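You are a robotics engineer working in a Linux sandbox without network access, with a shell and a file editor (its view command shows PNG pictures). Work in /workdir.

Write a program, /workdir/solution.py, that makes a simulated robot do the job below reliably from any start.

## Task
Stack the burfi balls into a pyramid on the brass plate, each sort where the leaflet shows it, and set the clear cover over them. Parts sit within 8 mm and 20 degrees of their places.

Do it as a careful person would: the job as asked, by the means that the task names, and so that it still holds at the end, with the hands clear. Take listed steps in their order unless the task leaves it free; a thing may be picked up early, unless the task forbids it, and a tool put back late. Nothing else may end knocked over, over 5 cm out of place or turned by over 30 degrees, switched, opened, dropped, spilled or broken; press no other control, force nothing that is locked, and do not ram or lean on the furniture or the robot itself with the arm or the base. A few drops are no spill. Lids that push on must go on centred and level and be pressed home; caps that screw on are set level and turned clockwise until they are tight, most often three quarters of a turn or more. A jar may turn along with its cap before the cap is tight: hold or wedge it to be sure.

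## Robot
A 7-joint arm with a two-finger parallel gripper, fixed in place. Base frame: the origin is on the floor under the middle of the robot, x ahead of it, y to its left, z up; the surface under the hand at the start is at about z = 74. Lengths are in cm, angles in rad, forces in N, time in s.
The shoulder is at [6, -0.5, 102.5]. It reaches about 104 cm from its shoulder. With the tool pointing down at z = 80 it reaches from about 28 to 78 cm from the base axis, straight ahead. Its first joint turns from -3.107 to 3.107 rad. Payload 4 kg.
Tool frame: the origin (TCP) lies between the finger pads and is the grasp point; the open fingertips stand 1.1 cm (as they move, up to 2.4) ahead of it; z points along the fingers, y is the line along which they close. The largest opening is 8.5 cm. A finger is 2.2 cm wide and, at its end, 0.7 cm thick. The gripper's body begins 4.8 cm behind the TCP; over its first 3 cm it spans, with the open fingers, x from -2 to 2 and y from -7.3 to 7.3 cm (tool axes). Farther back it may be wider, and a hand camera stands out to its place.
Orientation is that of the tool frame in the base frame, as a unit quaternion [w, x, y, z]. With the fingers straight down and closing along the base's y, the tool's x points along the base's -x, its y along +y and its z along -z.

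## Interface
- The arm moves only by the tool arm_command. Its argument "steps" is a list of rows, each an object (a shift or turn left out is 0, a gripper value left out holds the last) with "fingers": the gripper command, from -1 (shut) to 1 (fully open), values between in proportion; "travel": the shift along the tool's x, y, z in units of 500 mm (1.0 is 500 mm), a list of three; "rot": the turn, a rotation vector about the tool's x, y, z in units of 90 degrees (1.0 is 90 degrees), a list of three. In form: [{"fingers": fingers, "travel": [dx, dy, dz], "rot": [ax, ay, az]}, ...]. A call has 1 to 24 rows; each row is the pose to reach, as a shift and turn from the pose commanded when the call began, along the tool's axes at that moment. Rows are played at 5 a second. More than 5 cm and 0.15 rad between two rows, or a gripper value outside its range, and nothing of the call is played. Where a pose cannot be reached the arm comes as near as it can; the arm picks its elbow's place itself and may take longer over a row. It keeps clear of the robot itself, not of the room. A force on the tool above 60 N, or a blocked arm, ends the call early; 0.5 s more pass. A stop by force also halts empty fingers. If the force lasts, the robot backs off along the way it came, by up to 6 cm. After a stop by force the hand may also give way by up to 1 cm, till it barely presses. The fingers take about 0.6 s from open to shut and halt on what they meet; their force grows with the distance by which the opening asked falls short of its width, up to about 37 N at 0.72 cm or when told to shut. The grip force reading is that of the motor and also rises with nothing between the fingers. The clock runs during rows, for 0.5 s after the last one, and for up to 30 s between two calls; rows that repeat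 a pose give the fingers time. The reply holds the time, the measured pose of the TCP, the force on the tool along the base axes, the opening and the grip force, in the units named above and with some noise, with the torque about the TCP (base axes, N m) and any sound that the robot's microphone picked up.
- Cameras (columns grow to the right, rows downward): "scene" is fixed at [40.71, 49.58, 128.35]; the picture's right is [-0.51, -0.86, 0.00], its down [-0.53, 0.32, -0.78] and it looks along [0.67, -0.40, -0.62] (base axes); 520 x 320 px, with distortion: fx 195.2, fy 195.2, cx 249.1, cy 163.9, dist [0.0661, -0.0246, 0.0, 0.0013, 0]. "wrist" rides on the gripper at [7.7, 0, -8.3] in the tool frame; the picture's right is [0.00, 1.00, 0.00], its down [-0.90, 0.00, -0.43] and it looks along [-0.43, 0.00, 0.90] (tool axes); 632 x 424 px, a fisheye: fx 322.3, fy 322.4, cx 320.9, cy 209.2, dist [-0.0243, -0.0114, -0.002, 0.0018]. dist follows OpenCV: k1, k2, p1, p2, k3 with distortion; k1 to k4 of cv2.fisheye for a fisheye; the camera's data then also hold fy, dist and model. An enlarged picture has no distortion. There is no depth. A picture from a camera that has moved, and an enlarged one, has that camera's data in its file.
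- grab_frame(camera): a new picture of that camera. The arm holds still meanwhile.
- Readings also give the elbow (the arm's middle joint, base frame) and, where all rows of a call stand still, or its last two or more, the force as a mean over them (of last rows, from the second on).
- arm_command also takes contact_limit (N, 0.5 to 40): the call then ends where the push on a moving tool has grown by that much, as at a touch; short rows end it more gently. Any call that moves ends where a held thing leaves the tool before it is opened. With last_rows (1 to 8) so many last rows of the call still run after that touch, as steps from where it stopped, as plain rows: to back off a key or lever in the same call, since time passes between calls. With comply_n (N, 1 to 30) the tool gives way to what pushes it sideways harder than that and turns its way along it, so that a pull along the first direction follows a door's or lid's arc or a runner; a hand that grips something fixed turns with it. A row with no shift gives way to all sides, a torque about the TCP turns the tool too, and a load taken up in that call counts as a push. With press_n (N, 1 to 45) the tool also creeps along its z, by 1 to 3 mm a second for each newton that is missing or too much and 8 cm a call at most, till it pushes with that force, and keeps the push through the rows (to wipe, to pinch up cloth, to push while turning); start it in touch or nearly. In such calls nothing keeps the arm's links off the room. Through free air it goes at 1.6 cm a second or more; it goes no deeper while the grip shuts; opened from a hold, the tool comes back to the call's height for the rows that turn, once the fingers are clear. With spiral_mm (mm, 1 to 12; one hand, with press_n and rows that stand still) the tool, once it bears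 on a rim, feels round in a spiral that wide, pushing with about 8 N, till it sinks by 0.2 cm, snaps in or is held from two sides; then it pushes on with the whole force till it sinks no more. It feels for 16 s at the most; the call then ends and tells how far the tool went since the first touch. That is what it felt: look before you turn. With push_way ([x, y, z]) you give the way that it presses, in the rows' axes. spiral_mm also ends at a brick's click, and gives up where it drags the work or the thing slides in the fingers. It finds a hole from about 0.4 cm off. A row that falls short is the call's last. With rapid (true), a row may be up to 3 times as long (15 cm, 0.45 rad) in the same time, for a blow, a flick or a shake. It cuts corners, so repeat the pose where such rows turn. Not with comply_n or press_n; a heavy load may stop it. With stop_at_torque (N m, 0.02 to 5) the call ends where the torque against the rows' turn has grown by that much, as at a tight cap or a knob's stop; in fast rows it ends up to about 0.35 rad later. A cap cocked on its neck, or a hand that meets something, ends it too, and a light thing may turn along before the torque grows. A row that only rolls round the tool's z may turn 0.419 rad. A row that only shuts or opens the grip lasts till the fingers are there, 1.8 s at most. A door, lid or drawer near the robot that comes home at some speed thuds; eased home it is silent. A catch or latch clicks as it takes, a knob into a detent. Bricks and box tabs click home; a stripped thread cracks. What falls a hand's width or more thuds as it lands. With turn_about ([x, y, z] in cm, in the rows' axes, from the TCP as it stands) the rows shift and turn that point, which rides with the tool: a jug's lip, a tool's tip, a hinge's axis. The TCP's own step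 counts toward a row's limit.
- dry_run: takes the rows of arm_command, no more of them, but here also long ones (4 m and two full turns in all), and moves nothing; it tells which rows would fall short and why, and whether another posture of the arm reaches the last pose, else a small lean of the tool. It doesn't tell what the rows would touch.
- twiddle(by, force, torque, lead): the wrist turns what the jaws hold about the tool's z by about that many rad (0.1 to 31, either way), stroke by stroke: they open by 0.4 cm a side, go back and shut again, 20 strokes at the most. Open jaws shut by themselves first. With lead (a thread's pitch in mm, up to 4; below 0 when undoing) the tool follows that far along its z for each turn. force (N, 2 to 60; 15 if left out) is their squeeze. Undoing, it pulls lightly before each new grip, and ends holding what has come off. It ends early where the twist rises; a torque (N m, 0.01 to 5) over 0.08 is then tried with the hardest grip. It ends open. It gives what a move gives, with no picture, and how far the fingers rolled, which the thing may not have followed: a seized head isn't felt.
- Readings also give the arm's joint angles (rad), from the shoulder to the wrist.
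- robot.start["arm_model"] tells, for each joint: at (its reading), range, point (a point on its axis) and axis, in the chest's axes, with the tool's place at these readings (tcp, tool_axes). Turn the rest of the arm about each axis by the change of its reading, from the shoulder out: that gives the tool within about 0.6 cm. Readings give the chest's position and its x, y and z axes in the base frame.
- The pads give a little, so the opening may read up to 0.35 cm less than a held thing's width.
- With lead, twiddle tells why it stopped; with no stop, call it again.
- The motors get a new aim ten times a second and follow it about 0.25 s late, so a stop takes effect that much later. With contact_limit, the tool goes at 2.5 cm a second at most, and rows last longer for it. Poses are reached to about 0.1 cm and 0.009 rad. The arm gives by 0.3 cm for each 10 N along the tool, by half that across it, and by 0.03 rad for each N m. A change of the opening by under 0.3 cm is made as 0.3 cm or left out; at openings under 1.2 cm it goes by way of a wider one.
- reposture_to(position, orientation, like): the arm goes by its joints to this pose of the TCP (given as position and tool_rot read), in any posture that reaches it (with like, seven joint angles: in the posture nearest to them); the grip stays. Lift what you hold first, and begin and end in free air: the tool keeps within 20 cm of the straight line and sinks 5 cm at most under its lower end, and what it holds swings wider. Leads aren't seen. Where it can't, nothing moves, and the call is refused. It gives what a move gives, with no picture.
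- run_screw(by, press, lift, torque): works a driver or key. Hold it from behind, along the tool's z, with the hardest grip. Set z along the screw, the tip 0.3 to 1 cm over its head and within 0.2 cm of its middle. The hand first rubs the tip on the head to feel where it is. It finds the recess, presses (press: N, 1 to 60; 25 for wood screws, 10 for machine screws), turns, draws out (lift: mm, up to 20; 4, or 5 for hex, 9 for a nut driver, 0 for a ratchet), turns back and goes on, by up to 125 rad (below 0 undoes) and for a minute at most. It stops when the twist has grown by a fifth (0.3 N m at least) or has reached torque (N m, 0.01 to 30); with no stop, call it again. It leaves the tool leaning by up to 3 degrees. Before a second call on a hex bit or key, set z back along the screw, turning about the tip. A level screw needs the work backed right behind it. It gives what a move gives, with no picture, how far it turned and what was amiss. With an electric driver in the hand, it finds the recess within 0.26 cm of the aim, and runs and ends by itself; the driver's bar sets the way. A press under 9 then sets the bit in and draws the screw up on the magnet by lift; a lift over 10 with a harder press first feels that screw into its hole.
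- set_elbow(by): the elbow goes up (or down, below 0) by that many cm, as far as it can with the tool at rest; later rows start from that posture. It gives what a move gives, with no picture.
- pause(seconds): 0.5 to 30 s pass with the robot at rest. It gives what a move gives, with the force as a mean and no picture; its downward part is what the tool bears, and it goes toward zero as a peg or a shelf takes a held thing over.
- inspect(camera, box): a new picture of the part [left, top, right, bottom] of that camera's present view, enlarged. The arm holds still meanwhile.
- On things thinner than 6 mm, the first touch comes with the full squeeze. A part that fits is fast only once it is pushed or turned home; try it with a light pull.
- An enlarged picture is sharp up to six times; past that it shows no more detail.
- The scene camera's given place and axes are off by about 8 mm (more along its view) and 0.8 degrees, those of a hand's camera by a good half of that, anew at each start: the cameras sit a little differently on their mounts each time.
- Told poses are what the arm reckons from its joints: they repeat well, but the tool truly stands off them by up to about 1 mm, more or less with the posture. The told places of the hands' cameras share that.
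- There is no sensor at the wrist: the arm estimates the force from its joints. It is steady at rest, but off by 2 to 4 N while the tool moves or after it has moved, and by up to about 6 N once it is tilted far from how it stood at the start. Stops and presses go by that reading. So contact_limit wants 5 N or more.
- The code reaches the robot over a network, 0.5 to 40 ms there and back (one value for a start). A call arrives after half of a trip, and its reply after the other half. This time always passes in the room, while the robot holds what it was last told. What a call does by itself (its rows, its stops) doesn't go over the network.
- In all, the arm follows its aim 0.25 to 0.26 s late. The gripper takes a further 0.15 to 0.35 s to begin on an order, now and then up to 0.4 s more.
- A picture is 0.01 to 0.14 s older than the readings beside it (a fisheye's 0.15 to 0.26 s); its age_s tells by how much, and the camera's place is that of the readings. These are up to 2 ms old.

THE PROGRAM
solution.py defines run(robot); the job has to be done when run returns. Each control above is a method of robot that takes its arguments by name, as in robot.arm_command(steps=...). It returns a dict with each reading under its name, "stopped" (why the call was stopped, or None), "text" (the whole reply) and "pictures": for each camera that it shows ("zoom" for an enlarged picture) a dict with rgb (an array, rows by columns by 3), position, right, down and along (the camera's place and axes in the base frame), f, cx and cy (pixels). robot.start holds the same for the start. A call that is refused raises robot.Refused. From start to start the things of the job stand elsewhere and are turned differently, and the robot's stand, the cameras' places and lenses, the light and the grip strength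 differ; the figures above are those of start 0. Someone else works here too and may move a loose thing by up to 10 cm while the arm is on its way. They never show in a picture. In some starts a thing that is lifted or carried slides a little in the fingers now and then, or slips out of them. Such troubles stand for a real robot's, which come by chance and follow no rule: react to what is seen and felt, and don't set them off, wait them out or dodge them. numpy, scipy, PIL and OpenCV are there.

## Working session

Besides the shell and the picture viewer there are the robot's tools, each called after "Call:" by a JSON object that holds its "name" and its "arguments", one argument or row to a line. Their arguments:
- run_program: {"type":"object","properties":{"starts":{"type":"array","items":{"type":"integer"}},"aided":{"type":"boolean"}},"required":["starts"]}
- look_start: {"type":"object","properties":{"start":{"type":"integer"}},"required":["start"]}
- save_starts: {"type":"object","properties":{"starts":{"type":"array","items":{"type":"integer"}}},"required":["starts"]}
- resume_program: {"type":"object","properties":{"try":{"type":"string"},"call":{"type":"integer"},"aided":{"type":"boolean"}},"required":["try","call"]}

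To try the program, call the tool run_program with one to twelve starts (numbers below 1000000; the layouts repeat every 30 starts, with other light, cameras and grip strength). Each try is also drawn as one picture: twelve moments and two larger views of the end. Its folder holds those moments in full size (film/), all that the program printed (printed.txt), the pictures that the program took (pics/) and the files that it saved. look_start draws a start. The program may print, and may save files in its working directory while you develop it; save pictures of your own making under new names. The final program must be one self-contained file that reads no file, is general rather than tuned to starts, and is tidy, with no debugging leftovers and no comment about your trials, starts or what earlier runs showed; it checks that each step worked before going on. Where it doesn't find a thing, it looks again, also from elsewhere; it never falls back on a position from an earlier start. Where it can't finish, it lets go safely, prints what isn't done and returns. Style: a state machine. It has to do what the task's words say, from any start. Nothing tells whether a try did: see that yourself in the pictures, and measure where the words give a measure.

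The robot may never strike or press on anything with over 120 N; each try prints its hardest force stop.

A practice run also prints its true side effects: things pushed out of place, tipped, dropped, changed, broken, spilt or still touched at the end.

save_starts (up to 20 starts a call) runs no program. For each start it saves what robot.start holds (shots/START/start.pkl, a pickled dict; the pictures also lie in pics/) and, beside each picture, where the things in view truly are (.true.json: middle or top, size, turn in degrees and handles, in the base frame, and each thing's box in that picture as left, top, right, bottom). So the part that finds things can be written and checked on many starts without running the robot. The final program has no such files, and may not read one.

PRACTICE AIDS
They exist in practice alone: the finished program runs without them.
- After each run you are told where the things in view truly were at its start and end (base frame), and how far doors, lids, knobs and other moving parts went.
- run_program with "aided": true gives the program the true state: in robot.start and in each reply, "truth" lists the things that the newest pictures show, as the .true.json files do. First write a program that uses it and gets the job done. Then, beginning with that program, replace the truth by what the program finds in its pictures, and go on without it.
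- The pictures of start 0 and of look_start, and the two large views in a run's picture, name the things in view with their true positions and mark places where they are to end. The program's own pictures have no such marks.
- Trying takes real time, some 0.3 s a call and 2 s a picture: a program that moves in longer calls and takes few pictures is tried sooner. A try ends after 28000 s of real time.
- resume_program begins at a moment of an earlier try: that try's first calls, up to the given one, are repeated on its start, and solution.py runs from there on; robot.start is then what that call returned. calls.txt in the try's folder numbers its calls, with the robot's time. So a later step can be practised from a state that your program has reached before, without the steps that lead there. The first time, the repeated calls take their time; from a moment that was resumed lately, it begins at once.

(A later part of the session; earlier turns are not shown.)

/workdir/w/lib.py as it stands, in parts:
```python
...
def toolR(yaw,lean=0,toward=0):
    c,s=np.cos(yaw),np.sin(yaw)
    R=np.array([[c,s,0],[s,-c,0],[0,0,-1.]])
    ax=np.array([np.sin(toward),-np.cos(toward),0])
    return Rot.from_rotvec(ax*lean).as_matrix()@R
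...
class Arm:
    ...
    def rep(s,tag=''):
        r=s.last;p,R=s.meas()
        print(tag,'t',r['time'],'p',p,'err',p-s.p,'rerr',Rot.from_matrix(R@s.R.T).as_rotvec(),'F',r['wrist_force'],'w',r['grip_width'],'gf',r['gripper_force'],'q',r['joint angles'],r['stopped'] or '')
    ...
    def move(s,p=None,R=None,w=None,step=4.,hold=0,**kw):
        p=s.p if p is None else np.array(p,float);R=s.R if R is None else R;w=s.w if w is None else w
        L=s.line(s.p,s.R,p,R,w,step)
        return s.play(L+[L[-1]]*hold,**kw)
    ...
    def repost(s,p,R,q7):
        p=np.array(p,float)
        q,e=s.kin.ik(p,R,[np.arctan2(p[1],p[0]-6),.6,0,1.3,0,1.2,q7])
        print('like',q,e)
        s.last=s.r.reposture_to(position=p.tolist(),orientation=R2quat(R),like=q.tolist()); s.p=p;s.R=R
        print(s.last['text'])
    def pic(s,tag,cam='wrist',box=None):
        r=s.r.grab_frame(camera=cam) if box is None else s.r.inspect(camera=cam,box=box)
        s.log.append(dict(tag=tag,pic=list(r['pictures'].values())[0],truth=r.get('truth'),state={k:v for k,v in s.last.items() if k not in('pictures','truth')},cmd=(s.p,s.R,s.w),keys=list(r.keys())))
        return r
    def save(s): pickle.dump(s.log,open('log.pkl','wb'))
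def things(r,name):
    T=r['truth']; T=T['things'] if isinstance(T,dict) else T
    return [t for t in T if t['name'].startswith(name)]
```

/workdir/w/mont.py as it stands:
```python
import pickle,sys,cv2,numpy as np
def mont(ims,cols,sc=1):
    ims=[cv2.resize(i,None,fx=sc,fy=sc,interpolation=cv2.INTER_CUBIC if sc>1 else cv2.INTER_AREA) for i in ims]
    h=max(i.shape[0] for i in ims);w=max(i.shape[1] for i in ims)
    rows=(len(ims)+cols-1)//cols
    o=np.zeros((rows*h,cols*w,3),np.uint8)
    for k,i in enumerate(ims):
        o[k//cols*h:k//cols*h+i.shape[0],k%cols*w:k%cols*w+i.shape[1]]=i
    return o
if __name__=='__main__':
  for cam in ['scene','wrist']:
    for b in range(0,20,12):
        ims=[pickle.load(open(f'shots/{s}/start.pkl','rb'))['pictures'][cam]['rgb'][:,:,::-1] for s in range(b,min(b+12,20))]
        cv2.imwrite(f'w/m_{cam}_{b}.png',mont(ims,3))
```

Call:
{"name": "run_program", "arguments": {
  "starts": [2],
  "aided": true
}}

```text
start 2: the program ran to its end; ended at 34 s after 29 calls; force stops 0; side effects: none; picture: runs/004_start2/film.png
truly, at the start (base frame, cm): brass plate middle [57.9, -7.6, 74.8], turned -88.0 degrees; peanut burfi ball middle [57.7, 26.3, 76.0], turned 92.0 degrees; peanut burfi ball middle [63.3, 26.3, 76.0], turned 45.0 degrees; peanut burfi ball middle [69.2, 25.8, 76.0], turned -76.0 degrees; peanut burfi ball middle [57.3, 20.2, 76.0], turned -9.0 degrees; peanut burfi ball middle [63.5, 20.1, 76.0], turned -130.0 degrees; sesame burfi ball middle [56.8, -23.8, 76.0], turned -86.0 degrees; sesame burfi ball middle [59.0, -29.0, 76.0], turned 88.0 degrees; sesame burfi ball middle [65.6, -29.2, 76.0], turned 24.0 degrees; sesame burfi ball middle [68.6, -24.3, 76.0], turned -39.0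 degrees; peanut burfi ball middle [69.1, 19.6, 76.0], turned 84.0 degrees; peanut burfi ball middle [56.6, 14.4, 76.0], turned 107.0 degrees; peanut burfi ball middle [63.1, 14.3, 76.0], turned -70.0 degrees; peanut burfi ball middle [69.0, 13.7, 76.0], turned -11.0 degrees; coconut burfi ball middle [62.7, -24.0, 76.0], turned -165.0 degrees; clear cover middle [60.4, -50.1, 80.1], turned 87.0 degrees
truly, at the end (base frame, cm): brass plate middle [57.9, -7.6, 74.8], turned -88.0 degrees; peanut burfi ball middle [57.7, 26.3, 76.0], turned 92.0 degrees; peanut burfi ball middle [63.3, 26.3, 76.0], turned 45.0 degrees; peanut burfi ball middle [57.3, 20.2, 76.0], turned -9.0 degrees; peanut burfi ball middle [63.5, 20.1, 76.0], turned -130.0 degrees; sesame burfi ball middle [56.8, -23.8, 76.0], turned -86.0 degrees; sesame burfi ball middle [59.0, -29.0, 76.0], turned 88.0 degrees; sesame burfi ball middle [65.6, -29.2, 76.0], turned 24.0 degrees; sesame burfi ball middle [68.6, -24.3, 76.0], turned -39.0 degrees; peanut burfi ball middle [69.1, 19.6, 76.0], turned 84.0 degrees; peanut burfi ball middle [57.9, -7.6, 76.0], turned 107.0 degrees; peanut burfi ball middle [63.1, 14.3, 76.0], turned -70.0 degrees; peanut burfi ball middle [69.0, 13.7, 76.0], turned -11.0 degrees; coconut burfi ball middle [62.7, -24.0, 76.0], turned -165.0 degrees; clear cover middle [60.4, -50.1, 80.1], turned 87.0 degrees; steel tray middle [62.5, -26.4, 74.6], turned -93.0 degrees
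0.9, -0.6, -1.3] w 3.2 gf 9.1 q [0.262, 0.719, -0.021, 1.51, 0.017, 0.909, 2.068] 
[{'name': 'peanut burfi ball', 'centre': [56.6, 14.4, 82.4], 'size': [3.2, 3.2, 3.2], 'yaw': 107.0, 'tilt': 0, 'foot_top_z': [80.8, 84.0]}]
over t 20.3 p [57.87 -7.6  83.99] err [-0.03  0.   -0.01] rerr [-0.001 -0.002 -0.   ] F [-1.3, 0.9, -1.3] w 3.2 gf 9.7 q [-0.169, 0.716, -0.033, 1.517, 0.026, 0.908, 2.484] 
[{'name': 'peanut burfi ball', 'centre': [57.8, -7.6, 82.4], 'size': [3.2, 3.2, 3.2], 'yaw': 107.0, 'tilt': 0, 'foot_top_z': [80.8, 84.0]}]
low t 21.4 p [57.85 -7.63 79.02] err [-0.05 -0.03  0.02] rerr [ 0.001 -0.003  0.001] F [-0.6, -0.3, -1.6] w 3.2 gf 9.7 q [-0.159, 0.792, -0.016, 1.555, 0.016, 0.791, 2.492] 
z t 22.6 p [57.86 -7.63 78.62] err [-0.04 -0.03  0.02] rerr [-0.001 -0.002 -0.   ] F [-1.4, 0.0, -0.7] w 3.2 gf 9.5 q [-0.159, 0.799, -0.017, 1.559, 0.017, 0.782, 2.492] 
z t 23.7 p [57.87 -7.59 78.43] err [-0.03  0.01  0.03] rerr [-0.001 -0.002 -0.   ] F [-1.3, 0.5, -0.7] w 3.2 gf 9.7 q [-0.159, 0.803, -0.017, 1.559, 0.017, 0.777, 2.492] 
z t 24.9 p [57.83 -7.59 78.22] err [-0.07  0.01  0.02] rerr [-0.001 -0.002 -0.   ] F [-1.3, -0.9, -0.7] w 3.2 gf 10.2 q [-0.159, 0.806, -0.017, 1.56, 0.017, 0.773, 2.491] 
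z t 26.0 p [57.85 -7.61 78.01] err [-0.05 -0.01  0.01] rerr [-0.001 -0.002 -0.   ] F [-2.1, 0.2, -1.3] w 3.2 gf 9.8 q [-0.159, 0.81, -0.017, 1.56, 0.017, 0.768, 2.491] 
z t 27.1 p [57.91 -7.62 77.79] err [ 0.01 -0.02 -0.01] rerr [-0.001 -0.002 -0.   ] F [-1.8, -0.3, -0.2] w 3.2 gf 9.5 q [-0.159, 0.815, -0.017, 1.56, 0.019, 0.764, 2.491] 
z t 28.8 p [57.95 -7.63 77.76] err [ 0.05 -0.03  0.16] rerr [-0.001 -0.002 -0.   ] F [-2.9, -1.0, 3.5] w 3.2 gf 19.2 q [-0.159, 0.815, -0.017, 1.559, 0.019, 0.764, 2.489] 
z t 29.9 p [57.95 -7.63 77.76] err [ 0.05 -0.03  0.36] rerr [-0.001 -0.002 -0.   ] F [-3.5, -0.9, 5.3] w 3.2 gf 19.3 q [-0.159, 0.815, -0.017, 1.559, 0.019, 0.766, 2.489] 
[{'name': 'peanut burfi ball', 'centre': [57.9, -7.6, 76.1], 'size': [3.2, 3.2, 3.2], 'yaw': 107.0, 'tilt': 0, 'foot_top_z': [74.6, 77.7]}]
open t 32.1 p [57.93 -7.62 77.77] err [ 0.03 -0.02  0.37] rerr [-0.001 -0.002 -0.   ] F [-2.1, -0.8, -0.7] w 4.16 gf 0.0 q [-0.159, 0.815, -0.019, 1.56, 0.019, 0.764, 2.489] 
[{'name': 'peanut burfi ball', 'centre': [57.9, -7.6, 76.0], 'size': [3.2, 3.2, 3.2], 'yaw': 107.0, 'tilt': 2, 'foot_top_z': [74.3, 77.7]}] [{'name': 'brass plate', 'centre': [57.9, -7.6, 74.8], 'size': [19.6, 19.6, 1.6], 'yaw': -88.0, 'tilt': 0, 'foot_top_z': [74.0, 75.6]}]
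```

```bash
cd /workdir; cat runs/004_start2/printed.txt | head -60; cat runs/004_start2/calls.txt | tr '\n' ';'; ls runs/004_start2; cat > w/show.py <<'E'
import sys,glob;sys.path.insert(0,'/workdir/w')
from mont import *
d=sys.argv[1]; cols=int(sys.argv[2]) if len(sys.argv)>2 else 3
f=sorted(glob.glob(d+'/pics/*.png'))
if len(sys.argv)>3: f=eval('f['+sys.argv[3]+']')
sc=float(sys.argv[4]) if len(sys.argv)>4 else 1
ims=[]
for x in f:
    i=cv2.imread(x); cv2.putText(i,x.split('/')[-1][:-4],(5,25),0,.8,(255,255,0),2); ims.append(i)
cv2.imwrite('/workdir/w/a.png',mont(ims,cols,sc))
E
python3 w/show.py runs/004_start2 3 2:
```

```text
like [-0.148  0.585 -0.     1.365 -0.     1.192  2.504] 3.440199627285183e-14
time: 6.7
position: [57.92, -7.59, 94.98]
tool_rot: [0.001, 0.383, 0.924, 0.0]
wrist_force: [-0.4, -0.3, -0.9]
torque: [0.06, -0.08, 0.0]
grip_width: 8.53
gripper_force: 0.1
joint angles: [-0.129, 0.583, 0.033, 1.368, -0.021, 1.189, 2.522]
elbow: [28.91, -3.49, 137.6]
chest position: [0.02, -0.01, 102.49]
chest axes: [[1.0, 0.0, 0.0], [0.0, 1.0, 0.0], [0.0, 0.0, 1.0]]
repost t 6.7 p [57.92 -7.59 94.98] err [ 0.02  0.01 -0.02] rerr [-0.001 -0.002 -0.   ] F [-0.4, -0.3, -0.9] w 8.53 gf 0.1 q [-0.129, 0.583, 0.033, 1.368, -0.021, 1.189, 2.522] 
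dict_keys(['stopped', 'text', 'taken', 'truth', 'pictures']) taken
above t 8.8 p [56.53 14.41 85.98] err [-0.07  0.01 -0.02] rerr [-0.001 -0.002  0.001] F [-1.5, 0.8, -0.2] w 4.6 gf 0.1 q [0.264, 0.689, -0.019, 1.492, 0.016, 0.958, 2.068] 
at t 10.6 p [56.6 14.4 77.6] err [0. 0. 0.] rerr [-0.001 -0.002 -0.   ] F [-1.0, -0.1, -0.9] w 4.6 gf 0.1 q [0.271, 0.82, -0.007, 1.555, 0.009, 0.764, 2.075] 
grip 4 t 12.3 p [56.6  14.38 77.59] err [ 0.   -0.02 -0.01] rerr [-0.001 -0.002 -0.   ] F [-1.1, -0.2, -0.9] w 4.0 gf 0.1 q [0.271, 0.82, -0.007, 1.555, 0.009, 0.763, 2.075] 
grip 3.6 t 13.9 p [56.6  14.38 77.59] err [ 0.   -0.02 -0.01] rerr [-0.001 -0.002 -0.   ] F [-1.1, -0.2, -0.8] w 3.6 gf 0.0 q [0.271, 0.82, -0.007, 1.555, 0.009, 0.763, 2.075] 
grip 3.25 t 15.2 p [56.6  14.38 77.59] err [ 0.   -0.02 -0.01] rerr [-0.001 -0.002 -0.   ] F [-1.0, -0.3, -0.8] w 3.2 gf 0.0 q [0.271, 0.82, -0.007, 1.555, 0.009, 0.763, 2.075] 
grip 2.9 t 16.5 p [56.59 14.38 77.6 ] err [-0.01 -0.02  0.  ] rerr [-0.001 -0.002 -0.   ] F [-1.2, -0.2, -0.6] w 3.2 gf 9.8 q [0.271, 0.82, -0.007, 1.555, 0.009, 0.764, 2.075] 
time: 16.5
position: [56.59, 14.38, 77.6]
tool_rot: [0.001, 0.383, 0.924, 0.0]
wrist_force: [-1.2, -0.2, -0.6]
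mean force: [-1.1, -0.25, -0.68]
torque: [0.02, -0.21, 0.03]
grip_width: 3.2
gripper_force: 9.8
joint angles: [0.271, 0.82, -0.007, 1.555, 0.009, 0.764, 2.075]
elbow: [35.79, 7.71, 131.21]
joints allow a turn about the tool's z of: [5.934, -1.745]
chest position: [0.02, -0.01, 102.49]
chest axes: [[1.0, 0.0, 0.0], [0.0, 1.0, 0.0], [0.0, 0.0, 1.0]]
lift t 18.1 p [56.63 14.41 83.99] err [ 0.03  0.01 -0.01] rerr [-0.001 -0.002 -0.   ] F [-0.9, -0.6, -1.3] w 3.2 gf 9.1 q [0.262, 0.719, -0.021, 1.51, 0.017, 0.909, 2.068] 
[{'name': 'peanut burfi ball', 'centre': [56.6, 14.4, 82.4], 'size': [3.2, 3.2, 3.2], 'yaw': 107.0, 'tilt': 0, 'foot_top_z': [80.8, 84.0]}]
over t 20.3 p [57.87 -7.6  83.99] err [-0.03  0.   -0.01] rerr [-0.001 -0.002 -0.   ] F [-1.3, 0.9, -1.3] w 3.2 gf 9.7 q [-0.169, 0.716, -0.033, 1.517, 0.026, 0.908, 2.484] 
[{'name': 'peanut burfi ball', 'centre': [57.8, -7.6, 82.4], 'size': [3.2, 3.2, 3.2], 'yaw': 107.0, 'tilt': 0, 'foot_top_z': [80.8, 84.0]}]
low t 21.4 p [57.85 -7.63 79.02] err [-0.05 -0.03  0.02] rerr [ 0.001 -0.003  0.001] F [-0.6, -0.3, -1.6] w 3.2 gf 9.7 q [-0.159, 0.792, -0.016, 1.555, 0.016, 0.791, 2.492] 
z t 22.6 p [57.86 -7.63 78.62] err [-0.04 -0.03  0.02] rerr [-0.001 -0.002 -0.   ] F [-1.4, 0.0, -0.7] w 3.2 gf 9.5 q [-0.159, 0.799, -0.017, 1.559, 0.017, 0.782, 2.492] 
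z t 23.7 p [57.87 -7.59 78.43] err [-0.03  0.01  0.03] rerr [-0.001 -0.002 -0.   ] F [-1.3, 0.5, -0.7] w 3.2 gf 9.7 q [-0.159, 0.803, -0.017, 1.559, 0.017, 0.777, 2.492] 
z t 24.9 p [57.83 -7.59 78.22] err [-0.07  0.01  0.02] rerr [-0.001 -0.002 -0.   ] F [-1.3, -0.9, -0.7] w 3.2 gf 10.2 q [-0.159, 0.806, -0.017, 1.56, 0.017, 0.773, 2.491] 
z t 26.0 p [57.85 -7.61 78.01] err [-0.05 -0.01  0.01] rerr [-0.001 -0.002 -0.   ] F [-2.1, 0.2, -1.3] w 3.2 gf 9.8 q [-0.159, 0.81, -0.017, 1.56, 0.017, 0.768, 2.491] 
z t 27.1 p [57.91 -7.62 77.79] err [ 0.01 -0.02 -0.01] rerr [-0.001 -0.002 -0.   ] F [-1.8, -0.3, -0.2] w 3.2 gf 9.5 q [-0.159, 0.815, -0.017, 1.56, 0.019, 0.764, 2.491] 
z t 28.8 p [57.95 -7.63 77.76] err [ 0.05 -0.03  0.16] rerr [-0.001 -0.002 -0.   ] F [-2.9, -1.0, 3.5] w 3.2 gf 19.2 q [-0.159, 0.815, -0.017, 1.559, 0.019, 0.764, 2.489] 
z t 29.9 p [57.95 -7.63 77.76] err [ 0.05 -0.03  0.36] rerr [-0.001 -0.002 -0.   ] F [-3.5, -0.9, 5.3] w 3.2 gf 19.3 q [-0.159, 0.815, -0.017, 1.559, 0.019, 0.766, 2.489] 
[{'name': 'peanut burfi ball', 'centre': [57.9, -7.6, 76.1], 'size': [3.2, 3.2, 3.2], 'yaw': 107.0, 'tilt': 0, 'foot_top_z': [74.6, 77.7]}]
open t 32.1 p [57.93 -7.62 77.77] err [ 0.03 -0.02  0.37] rerr [-0.001 -0.002 -0.   ] F [-2.1, -0.8, -0.7] w 4.16 gf 0.0 q [-0.159, 0.815, -0.019, 1.56, 0.019, 0.764, 2.489] 
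[{'name': 'peanut burfi ball', 'centre': [57.9, -7.6, 76.0], 'size': [3.2, 3.2, 3.2], 'yaw': 107.0, 'tilt': 2, 'foot_top_z': [74.3, 77.7]}] [{'name': 'brass plate', 'centre': [57.9, -7.6, 74.8], 'size': [19.6, 19.6, 1.6], 'yaw': -88.0, 'tilt': 0, 'foot_top_z': [74.0, 75.6]}]
1 6.7 s reposture_to;2 6.7 s grab_frame;3 8.8 s arm_command;4 8.8 s grab_frame;5 10.6 s arm_command;6 10.6 s grab_frame;7 12.3 s arm_command;8 13.9 s arm_command;9 15.2 s arm_command;10 16.5 s arm_command;11 16.6 s grab_frame;12 18.1 s arm_command;13 18.1 s grab_frame;14 18.2 s inspect;15 20.3 s arm_command;16 20.3 s grab_frame;17 21.4 s arm_command;18 22.6 s arm_command;19 23.7 s arm_command;20 24.9 s arm_command;21 26.0 s arm_command;22 27.1 s arm_command;23 28.8 s arm_command;24 29.9 s arm_command;25 29.9 s grab_frame;26 32.1 s arm_command;27 33.6 s arm_command;28 33.7 s grab_frame;29 33.7 s inspect;calls.txt
film
film.png
log.pkl
pics
printed.txt
solution.py
```

View /workdir/w/a.png

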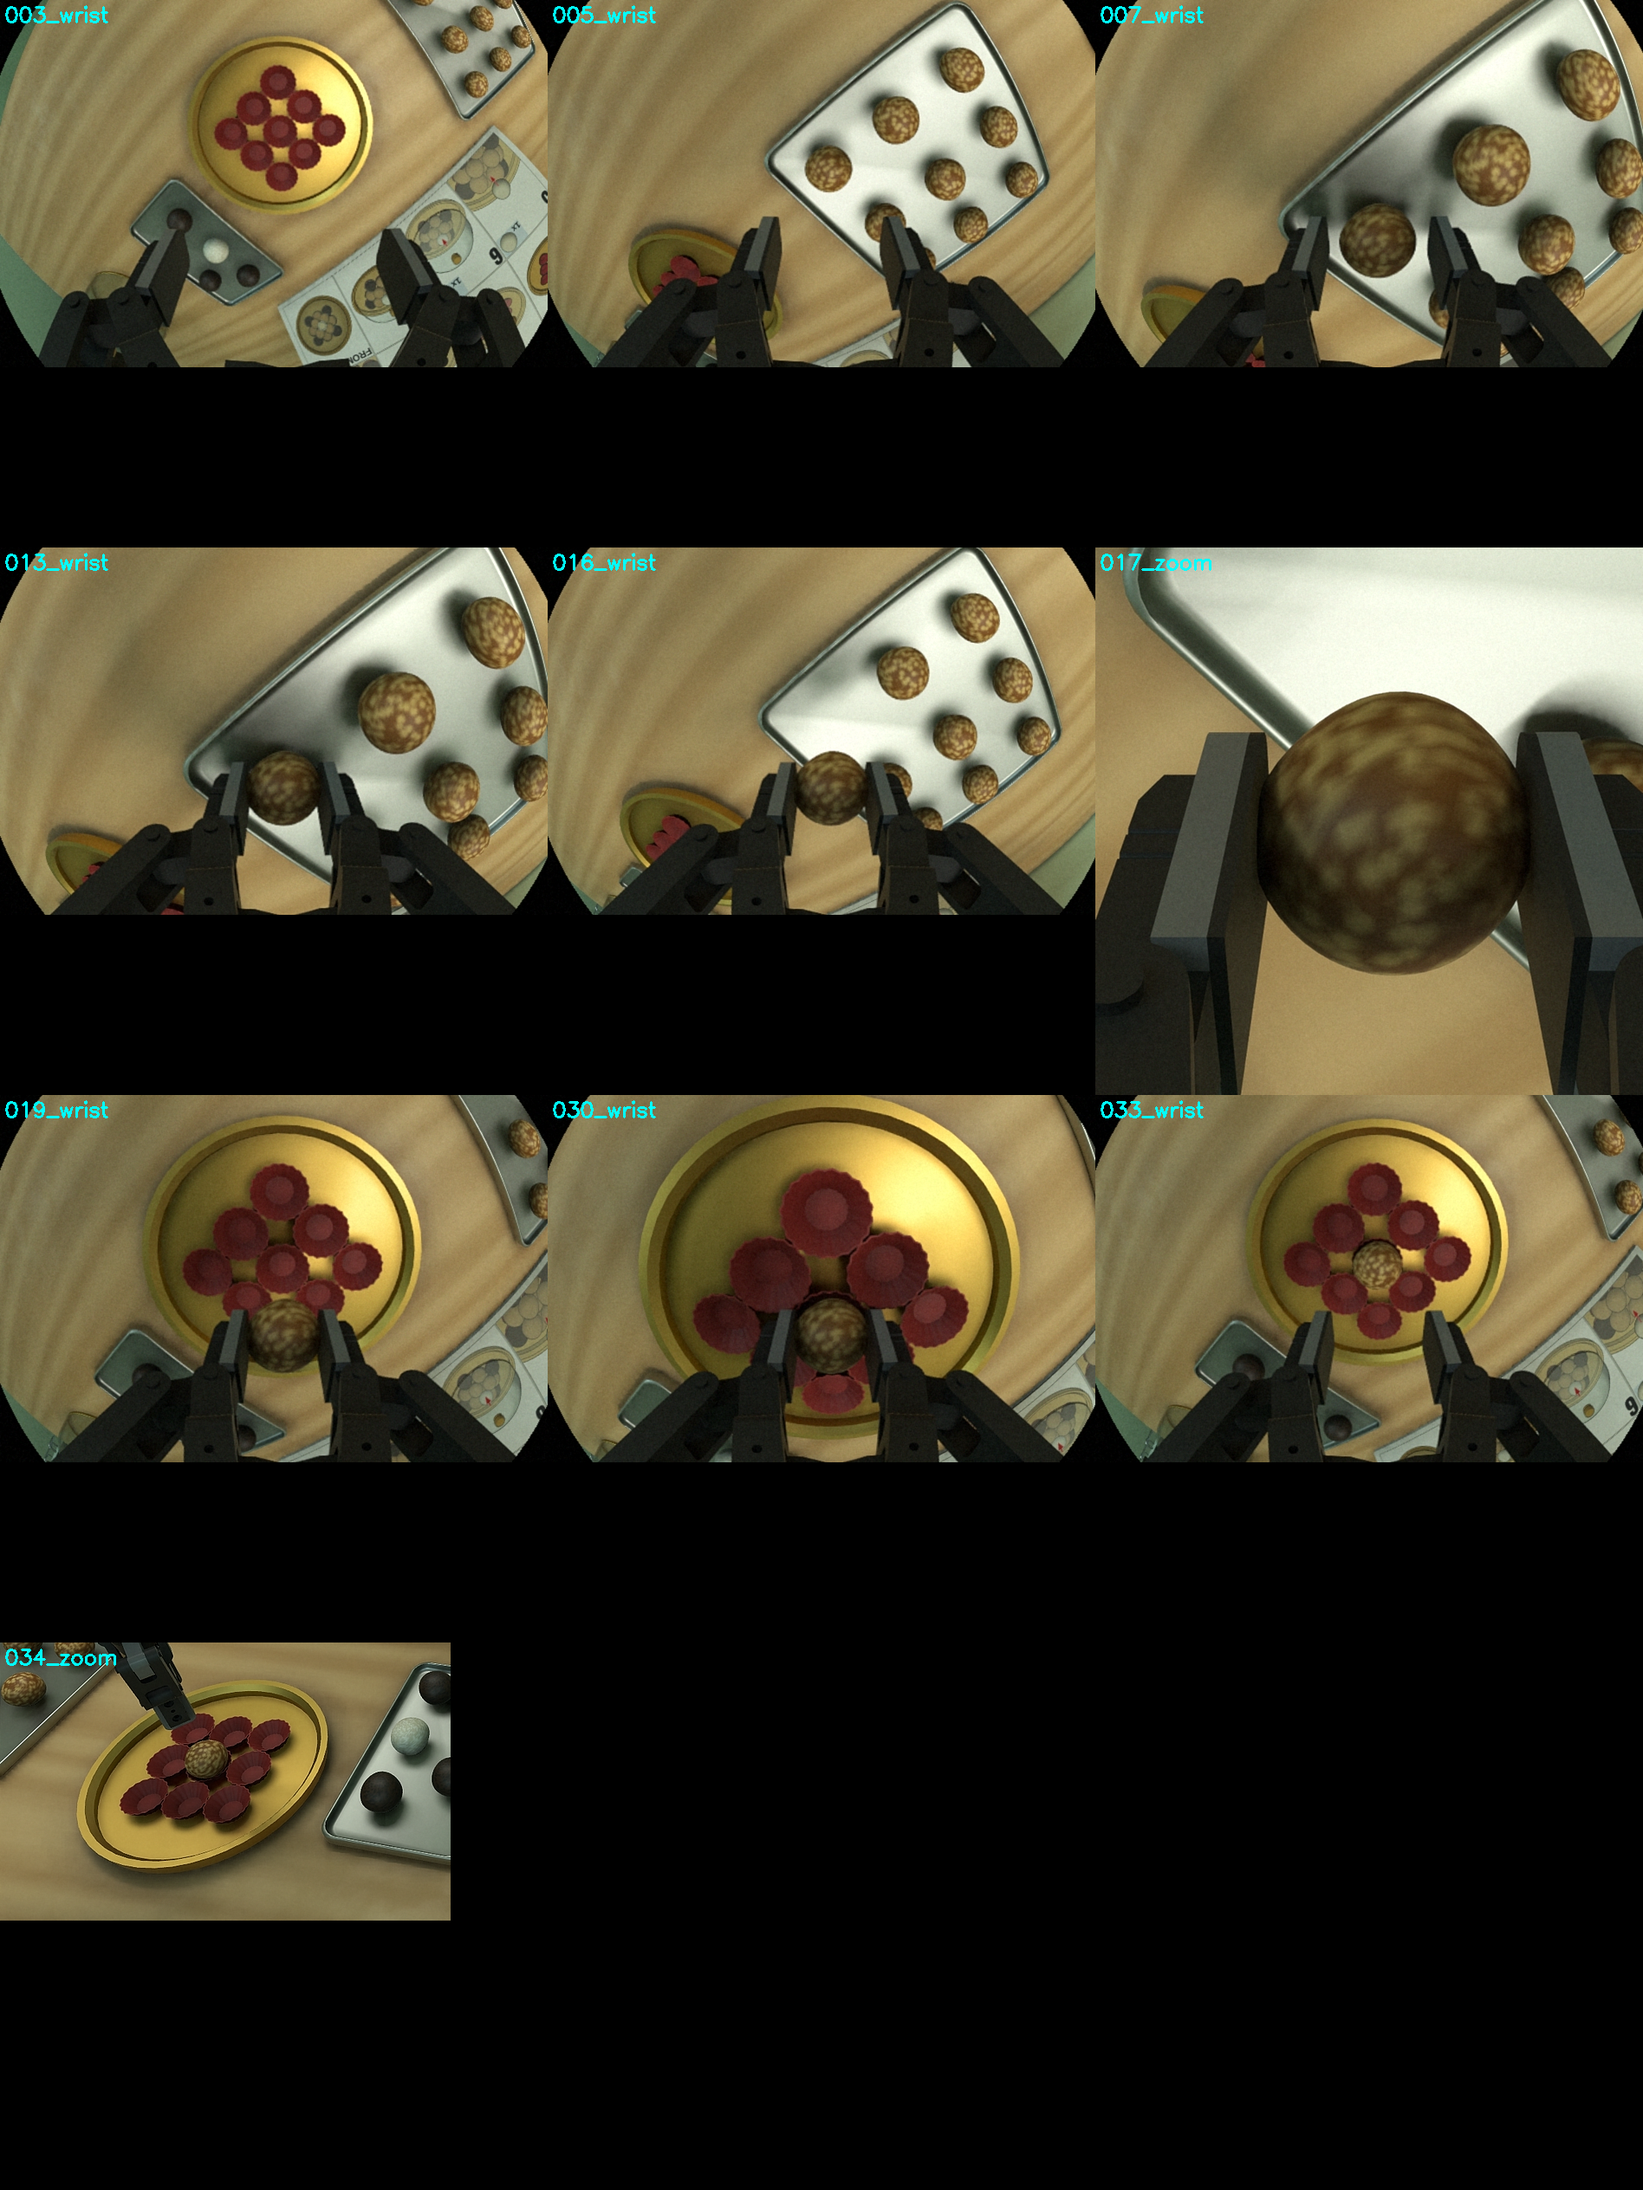

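```bash
cd /workdir; cat > w/e2.py <<'E'
def run(robot):
    a=Arm(robot)
    try:
        s=robot.start
        pl=things(s,'brass')[0]; c=np.array(pl['centre']); cv=np.array(things(s,'clear')[0]['centre'])
        t0=time.time()
        a.repost([c[0],c[1],95],toolR(np.radians(135)),2.3)
        print('T',time.time()-t0)
        for yaw,z in [(135,95),(135,84),(90,84),(45,84),(45,95),(-45,95),(-90,95),(-135,95),(-135,84)]:
            t0=time.time()
            a.move([c[0],c[1],z],toolR(np.radians(yaw)),hold=2); a.rep('v');t1=time.time()
            a.pic('plate'); print('T',t1-t0,time.time()-t1)
        a.pic('platez',box=[150,20,500,370])
        a.pic('hand','scene',[90,90,220,250])
        a.move([c[0]-5,c[1],90],toolR(np.radians(-90),.7,0),hold=2); a.rep('v')
        a.pic('plate');a.pic('platez',box=[220,150,420,350])
        a.pic('hand','scene',[60,90,220,250])
        a.move([c[0],c[1],100],toolR(np.radians(-90)),hold=2)
        az=np.arctan2(cv[1],cv[0]-6)
        for yaw,z in [(-135,98),(-135,90),(-90,90),(-90,86)]:
            a.move([cv[0],cv[1],z],toolR(az+np.radians(yaw),.25,az),hold=2); a.rep('c'); a.pic('cover')
        a.pic('coverz',box=[240,190,400,350])
        a.pic('cover','scene',[225,180,310,255])
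        for w in [4,3,2.5,2.0,1.6]:
            a.move(w=w,hold=2);a.rep('grip %g'%w)
            if a.last['gripper_force']>5: break
        a.move(w=0,hold=2);a.rep('grip')
        a.pic('cover');a.pic('cover','scene',[225,180,310,255])
        a.move(a.p+[0,0,10],step=2,hold=2);a.rep('lift');print(things(a.pic('cover'),'clear'))
        az2=np.arctan2(c[1],c[0]-6)
        a.move([c[0],c[1],96],toolR(az2+np.radians(-90),.25,az2),step=2,hold=2);a.rep('over');print(things(a.pic('cover'),'clear'))
        a.move([c[0],c[1],88.5],step=2,hold=2);a.rep('over');print(things(a.pic('cover'),'clear'))
        a.move([c[0],c[1],85.9],step=.3,hold=2,contact_limit=6);a.rep('down');print(things(a.pic('cover'),'clear'))
        a.move(w=5,hold=2)
        a.move(a.p+[0,0,10],step=2,hold=2);a.rep('lift');print(things(a.pic('cover'),'clear'))
        a.pic('platez',box=[200,50,440,290])
        a.pic('scene','scene',[90,160,200,250])
    finally: a.save()
E
cat w/lib.py w/e2.py > solution.py
```

```text
(no output)
```

Call:
{"name": "run_program", "arguments": {
  "starts": [2],
  "aided": true
}}

```text
start 2: the program ran to its end; ended at 64 s after 56 calls; force stops 0; side effects: none; picture: runs/005_start2/film.png
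truly, at the start (base frame, cm): brass plate middle [57.9, -7.6, 74.8], turned -88.0 degrees; peanut burfi ball middle [57.7, 26.3, 76.0], turned 92.0 degrees; peanut burfi ball middle [63.3, 26.3, 76.0], turned 45.0 degrees; peanut burfi ball middle [69.2, 25.8, 76.0], turned -76.0 degrees; peanut burfi ball middle [57.3, 20.2, 76.0], turned -9.0 degrees; peanut burfi ball middle [63.5, 20.1, 76.0], turned -130.0 degrees; sesame burfi ball middle [56.8, -23.8, 76.0], turned -86.0 degrees; sesame burfi ball middle [59.0, -29.0, 76.0], turned 88.0 degrees; sesame burfi ball middle [65.6, -29.2, 76.0], turned 24.0 degrees; sesame burfi ball middle [68.6, -24.3, 76.0], turned -39.0 degrees; peanut burfi ball middle [69.1, 19.6, 76.0], turned 84.0 degrees; peanut burfi ball middle [56.6, 14.4, 76.0], turned 107.0 degrees; peanut burfi ball middle [63.1, 14.3, 76.0], turned -70.0 degrees; peanut burfi ball middle [69.0, 13.7, 76.0], turned -11.0 degrees; coconut burfi ball middle [62.7, -24.0, 76.0], turned -165.0 degrees; clear cover middle [60.4, -50.1, 80.1], turned 87.0 degrees
truly, at the end (base frame, cm): brass plate middle [57.9, -7.6, 74.8], turned -88.0 degrees; peanut burfi ball middle [57.7, 26.3, 76.0], turned 92.0 degrees; peanut burfi ball middle [63.3, 26.3, 76.0], turned 45.0 degrees; peanut burfi ball middle [69.2, 25.8, 76.0], turned -76.0 degrees; peanut burfi ball middle [57.3, 20.2, 76.0], turned -9.0 degrees; peanut burfi ball middle [63.5, 20.1, 76.0], turned -130.0 degrees; sesame burfi ball middle [56.8, -23.8, 76.0], turned -86.0 degrees; sesame burfi ball middle [59.0, -29.0, 76.0], turned 88.0 degrees; sesame burfi ball middle [65.6, -29.2, 76.0], turned 24.0 degrees; sesame burfi ball middle [68.6, -24.3, 76.0], turned -39.0 degrees; peanut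 burfi ball middle [69.1, 19.6, 76.0], turned 84.0 degrees; peanut burfi ball middle [56.6, 14.4, 76.0], turned 107.0 degrees; peanut burfi ball middle [63.1, 14.3, 76.0], turned -70.0 degrees; peanut burfi ball middle [69.0, 13.7, 76.0], turned -11.0 degrees; coconut burfi ball middle [62.7, -24.0, 76.0], turned -165.0 degrees; clear cover middle [57.9, -7.6, 80.5], turned 122.0 degrees
43, 1.14, 0.997, 0.817, -0.962, 1.264, -1.194] 
grip t 50.5 p [ 60.47 -50.2   86.78] err [-0.04  0.03 -0.04] rerr [-0.002  0.004 -0.   ] F [-0.6, -0.5, 0.5] w 2.56 gf 40.3 q [-0.438, 1.138, 1.0, 0.824, -0.96, 1.258, -1.192] 
lift t 52.5 p [ 60.52 -50.19  96.72] err [ 0.01  0.04 -0.1 ] rerr [-0.007  0.001 -0.001] F [-1.1, -1.5, -1.7] w 2.56 gf 39.7 q [-0.504, 1.056, 1.005, 0.602, -0.897, 1.463, -1.306] 
[{'name': 'clear cover', 'centre': [60.8, -50.5, 90.0], 'size': [17.2, 17.2, 12.2], 'yaw': 87.0, 'tilt': 0, 'foot_top_z': [83.9, 96.2]}]
over t 57.8 p [57.92 -7.54 95.79] err [ 0.02  0.06 -0.21] rerr [ 0.     0.001 -0.003] F [0.5, -1.0, -2.4] w 2.56 gf 39.4 q [0.539, 0.597, 1.087, 1.676, -0.707, 1.005, -0.974] 
[{'name': 'clear cover', 'centre': [58.3, -7.6, 89.1], 'size': [17.2, 17.2, 12.2], 'yaw': 121.0, 'tilt': 0, 'foot_top_z': [83.0, 95.3]}]
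over t 59.6 p [57.97 -7.61 88.33] err [ 0.07 -0.01 -0.17] rerr [-0.002  0.001 -0.005] F [-1.3, -0.3, -1.7] w 2.56 gf 40.0 q [0.466, 0.682, 0.967, 1.784, -0.838, 0.831, -0.859] 
[{'name': 'clear cover', 'centre': [58.3, -7.7, 81.7], 'size': [17.2, 17.2, 12.2], 'yaw': 121.0, 'tilt': 0, 'foot_top_z': [75.5, 87.8]}]
STOP time: 60.7
position: [57.97, -7.58, 88.11]
tool_rot: [0.081, -0.647, 0.752, -0.094]
wrist_force: [-1.6, -0.3, -1.8]
torque: [-0.04, -0.18, -0.04]
grip_width: 2.56
gripper_force: 39.8
joint angles: [0.464, 0.684, 0.96, 1.785, -0.843, 0.826, -0.853]
elbow: [30.5, 11.4, 134.8]
joints allow a turn about the tool's z of: [2.443, -5.585]
chest position: [0.02, -0.01, 102.49]
chest axes: [[1.0, 0.0, 0.0], [0.0, 1.0, 0.0], [0.0, 0.0, 1.0]]
stopped in row 3: the force on the tool changed by as much as was asked; the commanded pose now lies on the row's line, as far along as the tool got
down t 60.7 p [57.97 -7.58 88.11] err [0. 0. 0.] rerr [0. 0. 0.] F [-1.6, -0.3, -1.8] w 2.56 gf 39.8 q [0.464, 0.684, 0.96, 1.785, -0.843, 0.826, -0.853] stopped in row 3: the force on the tool changed by as much as was asked; the commanded pose now lies on the row's line, as far along as the tool got
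[{'name': 'clear cover', 'centre': [58.3, -7.6, 81.4], 'size': [17.2, 17.2, 12.2], 'yaw': 121.0, 'tilt': 0, 'foot_top_z': [75.3, 87.6]}]
lift t 64.2 p [57.93 -7.58 98.1 ] err [-0.04  0.   -0.01] rerr [0. 0. 0.] F [-1.5, -0.9, -1.5] w 5.04 gf 0.1 q [0.541, 0.56, 1.086, 1.632, -0.651, 1.049, -1.025] 
[{'name': 'clear cover', 'centre': [57.9, -7.6, 80.5], 'size': [17.2, 17.2, 12.2], 'yaw': 122.0, 'tilt': 0, 'foot_top_z': [74.4, 86.6]}]
```

```bash
cd /workdir; d=$(ls -d runs/* | tail -1); echo $d; tail -n +13 $d/printed.txt | cut -c1-220; ls $d/pics/*.png | wc -l; python3 w/show.py $d 3 '10:16' .8
```

```text
runs/005_start2
T 3.287689447402954
v t 7.8 p [57.92 -7.57 94.97] err [ 0.02  0.03 -0.03] rerr [-0.004 -0.    -0.   ] F [-0.7, -1.0, -1.0] w 8.53 gf 0.0 q [-0.14, 0.585, 0.012, 1.367, -0.003, 1.189, 2.506] 
T 0.7901582717895508 0.88535475730896
v t 9.4 p [57.85 -7.59 84.02] err [-0.05  0.01  0.02] rerr [-0.004 -0.    -0.   ] F [-1.0, -1.2, -1.7] w 8.53 gf 0.0 q [-0.15, 0.714, -0.007, 1.518, 0.01, 0.908, 2.496] 
T 0.7695910930633545 0.660475492477417
v t 11.8 p [57.9  -7.59 84.02] err [0.   0.01 0.02] rerr [ 0.     0.003 -0.001] F [-1.6, 0.2, -1.5] w 8.53 gf 0.0 q [-0.019, 0.719, 0.215, 1.518, -0.176, 0.925, 1.859] 
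T 1.121814250946045 0.8890221118927002
v t 14.1 p [57.87 -7.56 84.03] err [-0.03  0.04  0.03] rerr [0.002 0.001 0.002] F [-0.7, 0.3, -1.0] w 8.53 gf 0.0 q [0.101, 0.738, 0.424, 1.527, -0.351, 0.951, 1.216] 
T 1.0811262130737305 0.8410580158233643
v t 15.7 p [57.93 -7.6  95.04] err [0.03 0.   0.04] rerr [ 0.003 -0.001  0.002] F [-0.8, -1.0, -1.5] w 8.53 gf 0.1 q [0.11, 0.604, 0.449, 1.375, -0.269, 1.22, 1.147] 
T 0.7465128898620605 0.7282419204711914
v t 19.3 p [57.9  -7.58 95.01] err [0.   0.02 0.01] rerr [ 0.001  0.002 -0.   ] F [-0.9, 0.0, -1.0] w 8.53 gf 0.1 q [0.316, 0.686, 0.845, 1.384, -0.515, 1.299, -0.232] 
T 1.6442058086395264 0.9177727699279785
v t 21.6 p [57.92 -7.6  95.03] err [0.02 0.   0.03] rerr [ 0.     0.003 -0.003] F [-0.9, -1.0, -1.5] w 8.53 gf 0.0 q [0.394, 0.75, 1.031, 1.384, -0.639, 1.365, -0.927] 
T 1.0302753448486328 0.6856894493103027
v t 24.0 p [57.88 -7.58 94.97] err [-0.02  0.02 -0.03] rerr [-0.002 -0.001  0.   ] F [-2.0, -0.3, -0.8] w 8.53 gf 0.1 q [0.457, 0.822, 1.208, 1.395, -0.763, 1.431, -1.621] 
T 1.0786595344543457 0.6913900375366211
v t 25.6 p [57.87 -7.58 84.01] err [-0.03  0.02  0.01] rerr [-0.002 -0.001  0.003] F [-0.1, -0.7, -1.2] w 8.53 gf 0.2 q [0.44, 0.958, 1.119, 1.545, -0.901, 1.22, -1.518] 
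T 0.8591434955596924 1.012449026107788
v t 29.0 p [52.88 -7.59 90.02] err [-0.02  0.01  0.02] rerr [ 0.001 -0.005 -0.004] F [-1.0, -1.2, -0.8] w 8.53 gf 0.1 q [0.485, 0.499, 1.026, 2.374, -1.951, 0.681, 0.545] 
c t 35.4 p [ 60.43 -50.08  98.01] err [0.03 0.02 0.01] rerr [ 0.005  0.004 -0.003] F [-1.2, 0.7, -1.7] w 8.53 gf 0.0 q [-0.517, 1.077, 1.114, 0.538, -1.004, 1.545, -2.103] 
c t 36.7 p [ 60.4  -50.13  90.02] err [ 0.   -0.03  0.02] rerr [ 0.005  0.004 -0.001] F [-1.0, -0.8, -0.6] w 8.53 gf 0.0 q [-0.445, 1.127, 1.079, 0.761, -1.007, 1.356, -1.995] 
c t 39.1 p [ 60.41 -50.11  89.97] err [ 0.01 -0.01 -0.03] rerr [ 0.001 -0.001  0.002] F [-0.5, -0.9, -1.5] w 8.53 gf 0.0 q [-0.45, 1.11, 1.025, 0.775, -0.96, 1.328, -1.213] 
c t 40.3 p [ 60.39 -50.09  85.99] err [-0.01  0.01 -0.01] rerr [-0.001 -0.002 -0.001] F [-0.8, -1.0, 0.1] w 8.53 gf 0.0 q [-0.436, 1.145, 0.998, 0.843, -0.974, 1.246, -1.178] 
grip 4 t 42.3 p [ 60.48 -50.18  86.54] err [ 0.08 -0.08  0.54] rerr [-0.001 -0.007  0.002] F [0.3, -0.6, 4.5] w 4.08 gf 1.5 q [-0.44, 1.141, 0.998, 0.829, -0.972, 1.253, -1.183] 
grip 3 t 44.4 p [ 60.41 -50.09  86.65] err [0.01 0.01 0.65] rerr [-0.002 -0.     0.001] F [-3.6, 1.4, 7.3] w 3.04 gf 0.3 q [-0.438, 1.14, 1.0, 0.831, -0.967, 1.257, -1.185] 
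STOP time: 47.4
position: [60.51, -50.23, 86.82]
tool_rot: [0.05, -0.399, 0.908, -0.116]
wrist_force: [-1.0, -1.0, 0.2]
mean force: [-1.17, -0.2, 7.65]
torque: [0.09, -0.13, -0.01]
grip_width: 3.44
gripper_force: 0.1
joint angles: [-0.44, 1.138, 0.998, 0.824, -0.963, 1.258, -1.19]
elbow: [40.39, -17.09, 119.61]
joints allow a turn about the tool's z of: [1.92, -4.712]
chest position: [0.02, -0.01, 102.49]
chest axes: [[1.0, 0.0, 0.0], [0.0, 1.0, 0.0], [0.0, 0.0, 1.0]]
stopped in row 3: the held thing left the tool; the commanded pose is now the measured one
grip 2.5 t 47.4 p [ 60.51 -50.23  86.82] err [0. 0. 0.] rerr [0. 0. 0.] F [-1.0, -1.0, 0.2] w 3.44 gf 0.1 q [-0.44, 1.138, 0.998, 0.824, -0.963, 1.258, -1.19] stopped in row 3: the held thing left the tool; the commanded
grip 2 t 48.9 p [ 60.48 -50.22  86.78] err [-0.03  0.01 -0.04] rerr [ 0.003  0.003 -0.   ] F [-0.5, -0.4, -0.1] w 2.56 gf 21.7 q [-0.443, 1.14, 0.997, 0.817, -0.962, 1.264, -1.194] 
grip t 50.5 p [ 60.47 -50.2   86.78] err [-0.04  0.03 -0.04] rerr [-0.002  0.004 -0.   ] F [-0.6, -0.5, 0.5] w 2.56 gf 40.3 q [-0.438, 1.138, 1.0, 0.824, -0.96, 1.258, -1.192] 
lift t 52.5 p [ 60.52 -50.19  96.72] err [ 0.01  0.04 -0.1 ] rerr [-0.007  0.001 -0.001] F [-1.1, -1.5, -1.7] w 2.56 gf 39.7 q [-0.504, 1.056, 1.005, 0.602, -0.897, 1.463, -1.306] 
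[{'name': 'clear cover', 'centre': [60.8, -50.5, 90.0], 'size': [17.2, 17.2, 12.2], 'yaw': 87.0, 'tilt': 0, 'foot_top_z': [83.9, 96.2]}]
over t 57.8 p [57.92 -7.54 95.79] err [ 0.02  0.06 -0.21] rerr [ 0.     0.001 -0.003] F [0.5, -1.0, -2.4] w 2.56 gf 39.4 q [0.539, 0.597, 1.087, 1.676, -0.707, 1.005, -0.974] 
[{'name': 'clear cover', 'centre': [58.3, -7.6, 89.1], 'size': [17.2, 17.2, 12.2], 'yaw': 121.0, 'tilt': 0, 'foot_top_z': [83.0, 95.3]}]
over t 59.6 p [57.97 -7.61 88.33] err [ 0.07 -0.01 -0.17] rerr [-0.002  0.001 -0.005] F [-1.3, -0.3, -1.7] w 2.56 gf 40.0 q [0.466, 0.682, 0.967, 1.784, -0.838, 0.831, -0.859] 
[{'name': 'clear cover', 'centre': [58.3, -7.7, 81.7], 'size': [17.2, 17.2, 12.2], 'yaw': 121.0, 'tilt': 0, 'foot_top_z': [75.5, 87.8]}]
STOP time: 60.7
position: [57.97, -7.58, 88.11]
tool_rot: [0.081, -0.647, 0.752, -0.094]
wrist_force: [-1.6, -0.3, -1.8]
torque: [-0.04, -0.18, -0.04]
grip_width: 2.56
gripper_force: 39.8
joint angles: [0.464, 0.684, 0.96, 1.785, -0.843, 0.826, -0.853]
elbow: [30.5, 11.4, 134.8]
joints allow a turn about the tool's z of: [2.443, -5.585]
chest position: [0.02, -0.01, 102.49]
chest axes: [[1.0, 0.0, 0.0], [0.0, 1.0, 0.0], [0.0, 0.0, 1.0]]
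stopped in row 3: the force on the tool changed by as much as was asked; the commanded pose now lies on the row's line, as far along as the tool got
down t 60.7 p [57.97 -7.58 88.11] err [0. 0. 0.] rerr [0. 0. 0.] F [-1.6, -0.3, -1.8] w 2.56 gf 39.8 q [0.464, 0.684, 0.96, 1.785, -0.843, 0.826, -0.853] stopped in row 3: the force on the tool changed by as much as was 
[{'name': 'clear cover', 'centre': [58.3, -7.6, 81.4], 'size': [17.2, 17.2, 12.2], 'yaw': 121.0, 'tilt': 0, 'foot_top_z': [75.3, 87.6]}]
lift t 64.2 p [57.93 -7.58 98.1 ] err [-0.04  0.   -0.01] rerr [0. 0. 0.] F [-1.5, -0.9, -1.5] w 5.04 gf 0.1 q [0.541, 0.56, 1.086, 1.632, -0.651, 1.049, -1.025] 
[{'name': 'clear cover', 'centre': [57.9, -7.6, 80.5], 'size': [17.2, 17.2, 12.2], 'yaw': 122.0, 'tilt': 0, 'foot_top_z': [74.4, 86.6]}]
31
```

```bash
cd /workdir; python3 - <<'E'
import sys;sys.path.insert(0,'w')
from mont import *
L=pickle.load(open('runs/005_start2/log.pkl','rb'))
print([(i,l['tag']) for i,l in enumerate(L)])
g=lambda i:L[i]['pic']['rgb'][:,:,::-1]
cv2.imwrite('w/a.png',mont([g(i) for i in [10,13,19,21,28,14,15,17,20,23,24,26]],3))
cv2.imwrite('w/b.png',mont([g(i) for i in [12,18,27]],3))
E
```

```text
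[(0, 'plate'), (1, 'plate'), (2, 'plate'), (3, 'plate'), (4, 'plate'), (5, 'plate'), (6, 'plate'), (7, 'plate'), (8, 'plate'), (9, 'platez'), (10, 'hand'), (11, 'plate'), (12, 'platez'), (13, 'hand'), (14, 'cover'), (15, 'cover'), (16, 'cover'), (17, 'cover'), (18, 'coverz'), (19, 'cover'), (20, 'cover'), (21, 'cover'), (22, 'cover'), (23, 'cover'), (24, 'cover'), (25, 'cover'), (26, 'cover'), (27, 'platez'), (28, 'scene')]
```

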